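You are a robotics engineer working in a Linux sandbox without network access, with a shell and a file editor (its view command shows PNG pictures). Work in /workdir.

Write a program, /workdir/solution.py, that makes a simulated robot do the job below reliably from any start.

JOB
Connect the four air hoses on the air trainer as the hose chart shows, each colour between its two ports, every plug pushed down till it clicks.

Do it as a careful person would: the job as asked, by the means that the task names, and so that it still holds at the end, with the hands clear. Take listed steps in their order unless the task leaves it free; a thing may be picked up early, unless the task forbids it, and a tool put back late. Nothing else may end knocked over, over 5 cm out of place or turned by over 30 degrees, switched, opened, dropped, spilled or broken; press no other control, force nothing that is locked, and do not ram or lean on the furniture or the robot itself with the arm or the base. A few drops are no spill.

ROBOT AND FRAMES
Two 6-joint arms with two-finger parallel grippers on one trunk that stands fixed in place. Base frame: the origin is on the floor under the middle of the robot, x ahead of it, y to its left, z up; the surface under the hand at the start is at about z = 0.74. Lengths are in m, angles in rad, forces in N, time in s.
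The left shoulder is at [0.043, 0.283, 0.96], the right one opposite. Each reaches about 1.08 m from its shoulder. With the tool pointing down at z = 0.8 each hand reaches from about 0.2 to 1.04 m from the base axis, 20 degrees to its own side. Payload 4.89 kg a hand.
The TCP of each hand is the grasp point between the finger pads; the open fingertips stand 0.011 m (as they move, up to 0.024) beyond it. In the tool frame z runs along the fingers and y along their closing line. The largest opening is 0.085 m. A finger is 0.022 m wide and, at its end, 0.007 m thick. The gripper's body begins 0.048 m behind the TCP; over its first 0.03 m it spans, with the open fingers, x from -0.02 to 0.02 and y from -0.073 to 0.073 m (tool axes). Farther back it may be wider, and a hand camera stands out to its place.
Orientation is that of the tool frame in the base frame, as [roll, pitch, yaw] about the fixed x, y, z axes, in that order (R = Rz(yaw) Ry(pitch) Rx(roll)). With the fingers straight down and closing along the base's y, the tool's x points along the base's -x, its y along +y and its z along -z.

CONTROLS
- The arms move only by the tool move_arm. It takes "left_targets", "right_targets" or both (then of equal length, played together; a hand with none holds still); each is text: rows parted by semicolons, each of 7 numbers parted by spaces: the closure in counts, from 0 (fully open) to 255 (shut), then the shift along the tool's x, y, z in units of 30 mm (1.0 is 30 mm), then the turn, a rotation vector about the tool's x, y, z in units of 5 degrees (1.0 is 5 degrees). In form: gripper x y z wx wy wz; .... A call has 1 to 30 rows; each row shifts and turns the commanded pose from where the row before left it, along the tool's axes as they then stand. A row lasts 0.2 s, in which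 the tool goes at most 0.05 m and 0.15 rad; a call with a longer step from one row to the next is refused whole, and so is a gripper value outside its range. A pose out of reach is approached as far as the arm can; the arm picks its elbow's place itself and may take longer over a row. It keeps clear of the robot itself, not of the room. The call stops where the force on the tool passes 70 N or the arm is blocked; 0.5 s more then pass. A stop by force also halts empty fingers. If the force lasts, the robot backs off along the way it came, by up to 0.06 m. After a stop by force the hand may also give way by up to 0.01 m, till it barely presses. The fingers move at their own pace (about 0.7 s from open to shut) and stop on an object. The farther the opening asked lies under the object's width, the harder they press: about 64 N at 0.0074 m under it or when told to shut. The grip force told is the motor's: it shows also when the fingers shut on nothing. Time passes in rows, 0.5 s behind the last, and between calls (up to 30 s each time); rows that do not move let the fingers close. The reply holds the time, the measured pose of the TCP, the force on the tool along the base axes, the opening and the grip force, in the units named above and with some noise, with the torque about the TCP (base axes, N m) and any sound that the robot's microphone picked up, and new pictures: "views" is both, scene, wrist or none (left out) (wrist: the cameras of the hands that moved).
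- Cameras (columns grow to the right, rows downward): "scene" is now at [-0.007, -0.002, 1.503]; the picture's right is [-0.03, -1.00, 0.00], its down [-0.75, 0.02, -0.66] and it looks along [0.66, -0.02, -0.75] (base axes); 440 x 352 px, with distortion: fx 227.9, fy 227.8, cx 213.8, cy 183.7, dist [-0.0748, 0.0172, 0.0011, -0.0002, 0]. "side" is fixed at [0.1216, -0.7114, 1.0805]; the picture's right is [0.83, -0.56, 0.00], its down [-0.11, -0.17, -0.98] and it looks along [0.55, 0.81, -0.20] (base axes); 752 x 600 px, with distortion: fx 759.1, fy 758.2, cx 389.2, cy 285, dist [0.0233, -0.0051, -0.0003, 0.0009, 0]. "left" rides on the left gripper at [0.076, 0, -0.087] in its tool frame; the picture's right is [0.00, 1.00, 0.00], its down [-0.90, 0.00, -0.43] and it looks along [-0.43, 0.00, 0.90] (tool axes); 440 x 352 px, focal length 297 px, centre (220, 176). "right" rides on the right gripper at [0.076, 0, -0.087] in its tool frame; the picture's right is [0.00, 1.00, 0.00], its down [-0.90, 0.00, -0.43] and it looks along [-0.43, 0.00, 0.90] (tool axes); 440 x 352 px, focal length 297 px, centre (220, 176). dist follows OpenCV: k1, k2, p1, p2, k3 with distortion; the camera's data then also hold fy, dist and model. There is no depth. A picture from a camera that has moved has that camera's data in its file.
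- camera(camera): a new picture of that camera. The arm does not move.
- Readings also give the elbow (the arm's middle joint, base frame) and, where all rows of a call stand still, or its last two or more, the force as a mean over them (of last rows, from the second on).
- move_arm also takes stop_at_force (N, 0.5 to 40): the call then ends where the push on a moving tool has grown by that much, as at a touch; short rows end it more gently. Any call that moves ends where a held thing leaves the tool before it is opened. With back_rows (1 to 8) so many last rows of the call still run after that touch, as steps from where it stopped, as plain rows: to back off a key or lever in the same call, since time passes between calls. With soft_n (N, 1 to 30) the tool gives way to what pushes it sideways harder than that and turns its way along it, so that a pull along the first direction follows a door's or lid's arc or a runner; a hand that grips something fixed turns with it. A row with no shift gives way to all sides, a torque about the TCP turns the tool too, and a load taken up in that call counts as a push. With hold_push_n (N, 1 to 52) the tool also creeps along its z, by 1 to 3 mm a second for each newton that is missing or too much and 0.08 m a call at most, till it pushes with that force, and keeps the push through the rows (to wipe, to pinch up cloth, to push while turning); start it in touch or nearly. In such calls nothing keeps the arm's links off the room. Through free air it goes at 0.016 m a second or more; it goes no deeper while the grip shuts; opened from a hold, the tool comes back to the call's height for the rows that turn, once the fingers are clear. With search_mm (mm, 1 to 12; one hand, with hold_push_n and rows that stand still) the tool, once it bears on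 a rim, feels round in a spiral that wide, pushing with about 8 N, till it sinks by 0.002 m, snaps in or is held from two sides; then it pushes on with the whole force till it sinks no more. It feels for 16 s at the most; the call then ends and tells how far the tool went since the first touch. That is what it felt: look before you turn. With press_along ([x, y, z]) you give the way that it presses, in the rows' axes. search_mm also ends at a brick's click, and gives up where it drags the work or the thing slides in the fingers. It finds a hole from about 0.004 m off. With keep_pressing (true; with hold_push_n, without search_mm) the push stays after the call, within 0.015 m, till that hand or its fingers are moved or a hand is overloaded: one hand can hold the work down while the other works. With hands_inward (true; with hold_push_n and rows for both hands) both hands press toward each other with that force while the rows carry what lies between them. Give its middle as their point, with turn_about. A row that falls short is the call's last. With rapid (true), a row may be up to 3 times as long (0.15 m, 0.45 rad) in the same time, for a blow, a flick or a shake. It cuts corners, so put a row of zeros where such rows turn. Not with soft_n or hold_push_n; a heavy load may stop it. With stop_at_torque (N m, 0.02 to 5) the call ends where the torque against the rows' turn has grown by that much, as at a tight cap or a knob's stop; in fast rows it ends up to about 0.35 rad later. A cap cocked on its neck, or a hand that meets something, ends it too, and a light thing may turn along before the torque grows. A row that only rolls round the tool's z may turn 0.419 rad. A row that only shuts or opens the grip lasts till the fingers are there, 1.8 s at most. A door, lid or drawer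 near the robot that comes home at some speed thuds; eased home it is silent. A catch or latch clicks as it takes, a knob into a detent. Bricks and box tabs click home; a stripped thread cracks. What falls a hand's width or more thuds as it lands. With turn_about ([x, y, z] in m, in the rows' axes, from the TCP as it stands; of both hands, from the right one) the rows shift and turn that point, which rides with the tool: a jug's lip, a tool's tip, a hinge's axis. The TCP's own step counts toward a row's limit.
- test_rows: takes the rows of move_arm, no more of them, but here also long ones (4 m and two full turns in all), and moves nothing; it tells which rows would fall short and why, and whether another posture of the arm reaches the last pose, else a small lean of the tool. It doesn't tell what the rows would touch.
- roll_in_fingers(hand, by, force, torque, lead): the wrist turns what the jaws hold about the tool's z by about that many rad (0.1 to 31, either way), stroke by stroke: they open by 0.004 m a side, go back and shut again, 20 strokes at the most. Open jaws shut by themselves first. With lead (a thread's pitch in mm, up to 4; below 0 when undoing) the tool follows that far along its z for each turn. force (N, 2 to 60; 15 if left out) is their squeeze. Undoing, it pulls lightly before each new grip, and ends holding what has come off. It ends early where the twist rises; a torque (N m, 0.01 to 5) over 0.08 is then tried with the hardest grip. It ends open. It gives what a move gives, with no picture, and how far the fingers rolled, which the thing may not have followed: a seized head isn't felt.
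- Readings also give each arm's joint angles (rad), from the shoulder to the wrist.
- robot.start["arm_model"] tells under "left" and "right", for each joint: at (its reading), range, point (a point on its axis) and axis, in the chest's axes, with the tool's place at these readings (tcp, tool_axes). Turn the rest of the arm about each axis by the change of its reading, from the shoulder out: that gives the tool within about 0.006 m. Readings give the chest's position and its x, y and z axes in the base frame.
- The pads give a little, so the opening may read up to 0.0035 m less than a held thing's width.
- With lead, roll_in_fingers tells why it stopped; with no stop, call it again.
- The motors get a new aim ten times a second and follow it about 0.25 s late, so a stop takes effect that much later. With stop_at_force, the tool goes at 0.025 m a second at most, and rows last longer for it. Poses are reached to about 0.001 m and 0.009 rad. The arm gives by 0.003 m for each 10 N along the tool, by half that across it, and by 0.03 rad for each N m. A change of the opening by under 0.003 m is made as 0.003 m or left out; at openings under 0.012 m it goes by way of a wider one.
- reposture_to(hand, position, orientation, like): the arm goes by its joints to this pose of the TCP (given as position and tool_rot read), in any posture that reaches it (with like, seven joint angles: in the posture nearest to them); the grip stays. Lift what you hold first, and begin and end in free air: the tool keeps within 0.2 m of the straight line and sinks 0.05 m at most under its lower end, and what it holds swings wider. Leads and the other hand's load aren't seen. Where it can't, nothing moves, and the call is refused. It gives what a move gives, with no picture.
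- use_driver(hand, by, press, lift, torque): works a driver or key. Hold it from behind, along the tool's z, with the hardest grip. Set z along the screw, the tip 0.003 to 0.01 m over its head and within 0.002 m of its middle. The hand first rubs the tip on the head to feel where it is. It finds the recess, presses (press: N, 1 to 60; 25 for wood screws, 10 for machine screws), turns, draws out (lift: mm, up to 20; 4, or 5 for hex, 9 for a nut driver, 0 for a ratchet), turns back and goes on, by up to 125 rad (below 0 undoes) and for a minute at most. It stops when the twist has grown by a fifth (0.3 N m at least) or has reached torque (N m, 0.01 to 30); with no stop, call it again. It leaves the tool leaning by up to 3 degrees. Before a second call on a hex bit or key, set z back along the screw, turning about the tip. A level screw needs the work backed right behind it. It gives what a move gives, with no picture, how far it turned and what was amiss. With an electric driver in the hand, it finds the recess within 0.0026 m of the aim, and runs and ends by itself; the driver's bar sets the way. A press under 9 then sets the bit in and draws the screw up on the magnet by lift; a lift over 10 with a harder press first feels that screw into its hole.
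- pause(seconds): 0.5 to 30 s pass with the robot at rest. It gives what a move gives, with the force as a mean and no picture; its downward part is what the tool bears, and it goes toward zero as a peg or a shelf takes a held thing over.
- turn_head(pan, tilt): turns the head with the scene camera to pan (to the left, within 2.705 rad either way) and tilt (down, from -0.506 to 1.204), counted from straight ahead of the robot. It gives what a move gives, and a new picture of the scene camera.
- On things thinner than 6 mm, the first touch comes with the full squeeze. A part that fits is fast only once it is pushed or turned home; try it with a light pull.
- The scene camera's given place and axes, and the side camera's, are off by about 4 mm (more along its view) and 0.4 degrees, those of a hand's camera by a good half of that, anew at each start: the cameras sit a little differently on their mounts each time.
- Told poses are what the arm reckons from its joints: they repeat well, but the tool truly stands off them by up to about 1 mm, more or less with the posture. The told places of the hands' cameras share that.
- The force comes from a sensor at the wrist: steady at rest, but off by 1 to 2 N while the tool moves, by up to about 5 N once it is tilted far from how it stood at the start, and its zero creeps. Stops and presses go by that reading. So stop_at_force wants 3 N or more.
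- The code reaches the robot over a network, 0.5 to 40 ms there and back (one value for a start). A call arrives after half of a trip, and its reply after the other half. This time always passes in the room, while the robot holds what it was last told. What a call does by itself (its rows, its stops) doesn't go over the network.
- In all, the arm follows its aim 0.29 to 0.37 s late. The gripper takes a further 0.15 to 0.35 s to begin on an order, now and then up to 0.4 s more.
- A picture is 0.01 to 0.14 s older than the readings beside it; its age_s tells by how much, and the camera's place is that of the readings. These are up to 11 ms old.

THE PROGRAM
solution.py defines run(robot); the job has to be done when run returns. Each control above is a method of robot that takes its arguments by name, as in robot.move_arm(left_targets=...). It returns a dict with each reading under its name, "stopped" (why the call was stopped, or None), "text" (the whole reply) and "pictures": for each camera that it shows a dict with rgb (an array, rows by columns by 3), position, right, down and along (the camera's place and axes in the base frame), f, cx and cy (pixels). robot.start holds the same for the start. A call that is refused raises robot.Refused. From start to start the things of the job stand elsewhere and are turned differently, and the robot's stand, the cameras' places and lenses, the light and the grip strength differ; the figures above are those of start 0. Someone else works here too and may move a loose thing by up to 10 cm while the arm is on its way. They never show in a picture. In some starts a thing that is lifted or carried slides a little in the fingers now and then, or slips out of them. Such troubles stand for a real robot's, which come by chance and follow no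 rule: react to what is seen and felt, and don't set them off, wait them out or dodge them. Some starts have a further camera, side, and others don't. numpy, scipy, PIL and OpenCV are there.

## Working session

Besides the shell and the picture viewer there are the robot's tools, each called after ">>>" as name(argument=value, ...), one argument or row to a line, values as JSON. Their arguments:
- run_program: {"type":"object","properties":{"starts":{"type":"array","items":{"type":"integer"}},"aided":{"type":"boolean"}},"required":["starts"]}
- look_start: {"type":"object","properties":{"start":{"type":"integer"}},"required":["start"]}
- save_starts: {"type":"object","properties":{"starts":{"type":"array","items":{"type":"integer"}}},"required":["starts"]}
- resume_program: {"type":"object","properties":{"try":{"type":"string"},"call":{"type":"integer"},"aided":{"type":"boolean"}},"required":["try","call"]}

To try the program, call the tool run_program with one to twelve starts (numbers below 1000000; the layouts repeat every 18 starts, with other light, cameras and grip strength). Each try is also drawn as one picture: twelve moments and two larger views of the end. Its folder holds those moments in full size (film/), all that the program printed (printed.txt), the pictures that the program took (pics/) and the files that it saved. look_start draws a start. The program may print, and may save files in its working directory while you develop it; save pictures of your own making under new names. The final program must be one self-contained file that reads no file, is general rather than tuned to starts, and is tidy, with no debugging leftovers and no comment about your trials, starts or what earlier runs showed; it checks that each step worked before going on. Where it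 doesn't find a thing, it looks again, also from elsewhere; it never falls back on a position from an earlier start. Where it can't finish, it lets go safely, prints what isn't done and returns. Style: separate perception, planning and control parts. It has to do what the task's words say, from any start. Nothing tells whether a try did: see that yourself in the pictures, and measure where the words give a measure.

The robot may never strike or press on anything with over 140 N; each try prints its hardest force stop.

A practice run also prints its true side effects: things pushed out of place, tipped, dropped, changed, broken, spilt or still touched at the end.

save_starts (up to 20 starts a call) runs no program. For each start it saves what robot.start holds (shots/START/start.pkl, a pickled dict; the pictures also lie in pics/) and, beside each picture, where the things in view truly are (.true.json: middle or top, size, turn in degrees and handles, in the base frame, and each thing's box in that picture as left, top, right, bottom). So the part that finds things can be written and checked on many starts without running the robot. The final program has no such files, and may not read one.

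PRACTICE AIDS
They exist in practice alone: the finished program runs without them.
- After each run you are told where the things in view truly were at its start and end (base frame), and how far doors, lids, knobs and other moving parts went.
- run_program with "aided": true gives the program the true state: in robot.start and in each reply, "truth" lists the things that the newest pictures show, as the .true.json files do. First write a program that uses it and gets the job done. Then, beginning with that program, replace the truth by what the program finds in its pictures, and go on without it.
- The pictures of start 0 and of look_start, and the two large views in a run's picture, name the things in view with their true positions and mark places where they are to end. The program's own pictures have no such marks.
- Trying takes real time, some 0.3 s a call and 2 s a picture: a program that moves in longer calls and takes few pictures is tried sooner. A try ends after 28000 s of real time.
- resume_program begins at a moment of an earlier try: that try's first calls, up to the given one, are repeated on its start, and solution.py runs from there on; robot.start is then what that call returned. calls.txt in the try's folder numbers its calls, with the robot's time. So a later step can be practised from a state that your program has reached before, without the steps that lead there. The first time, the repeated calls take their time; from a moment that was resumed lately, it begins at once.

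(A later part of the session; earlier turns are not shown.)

View /workdir/view/a.png

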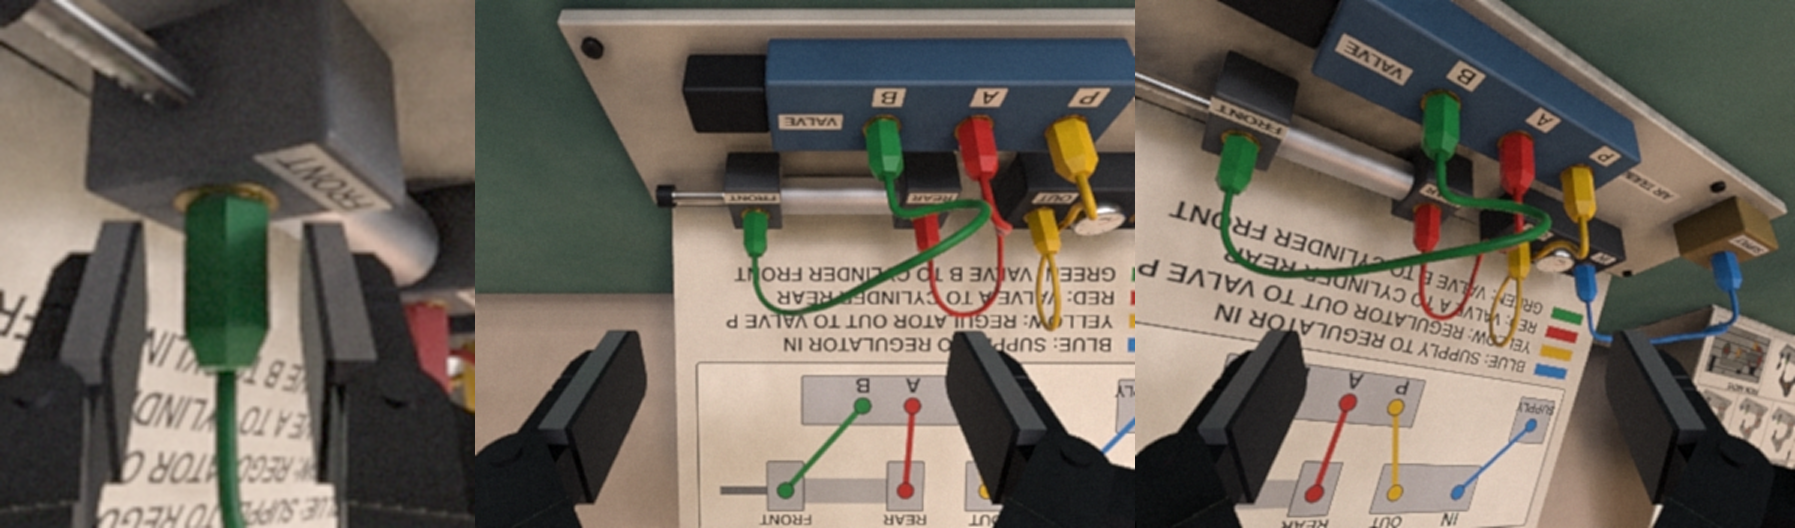

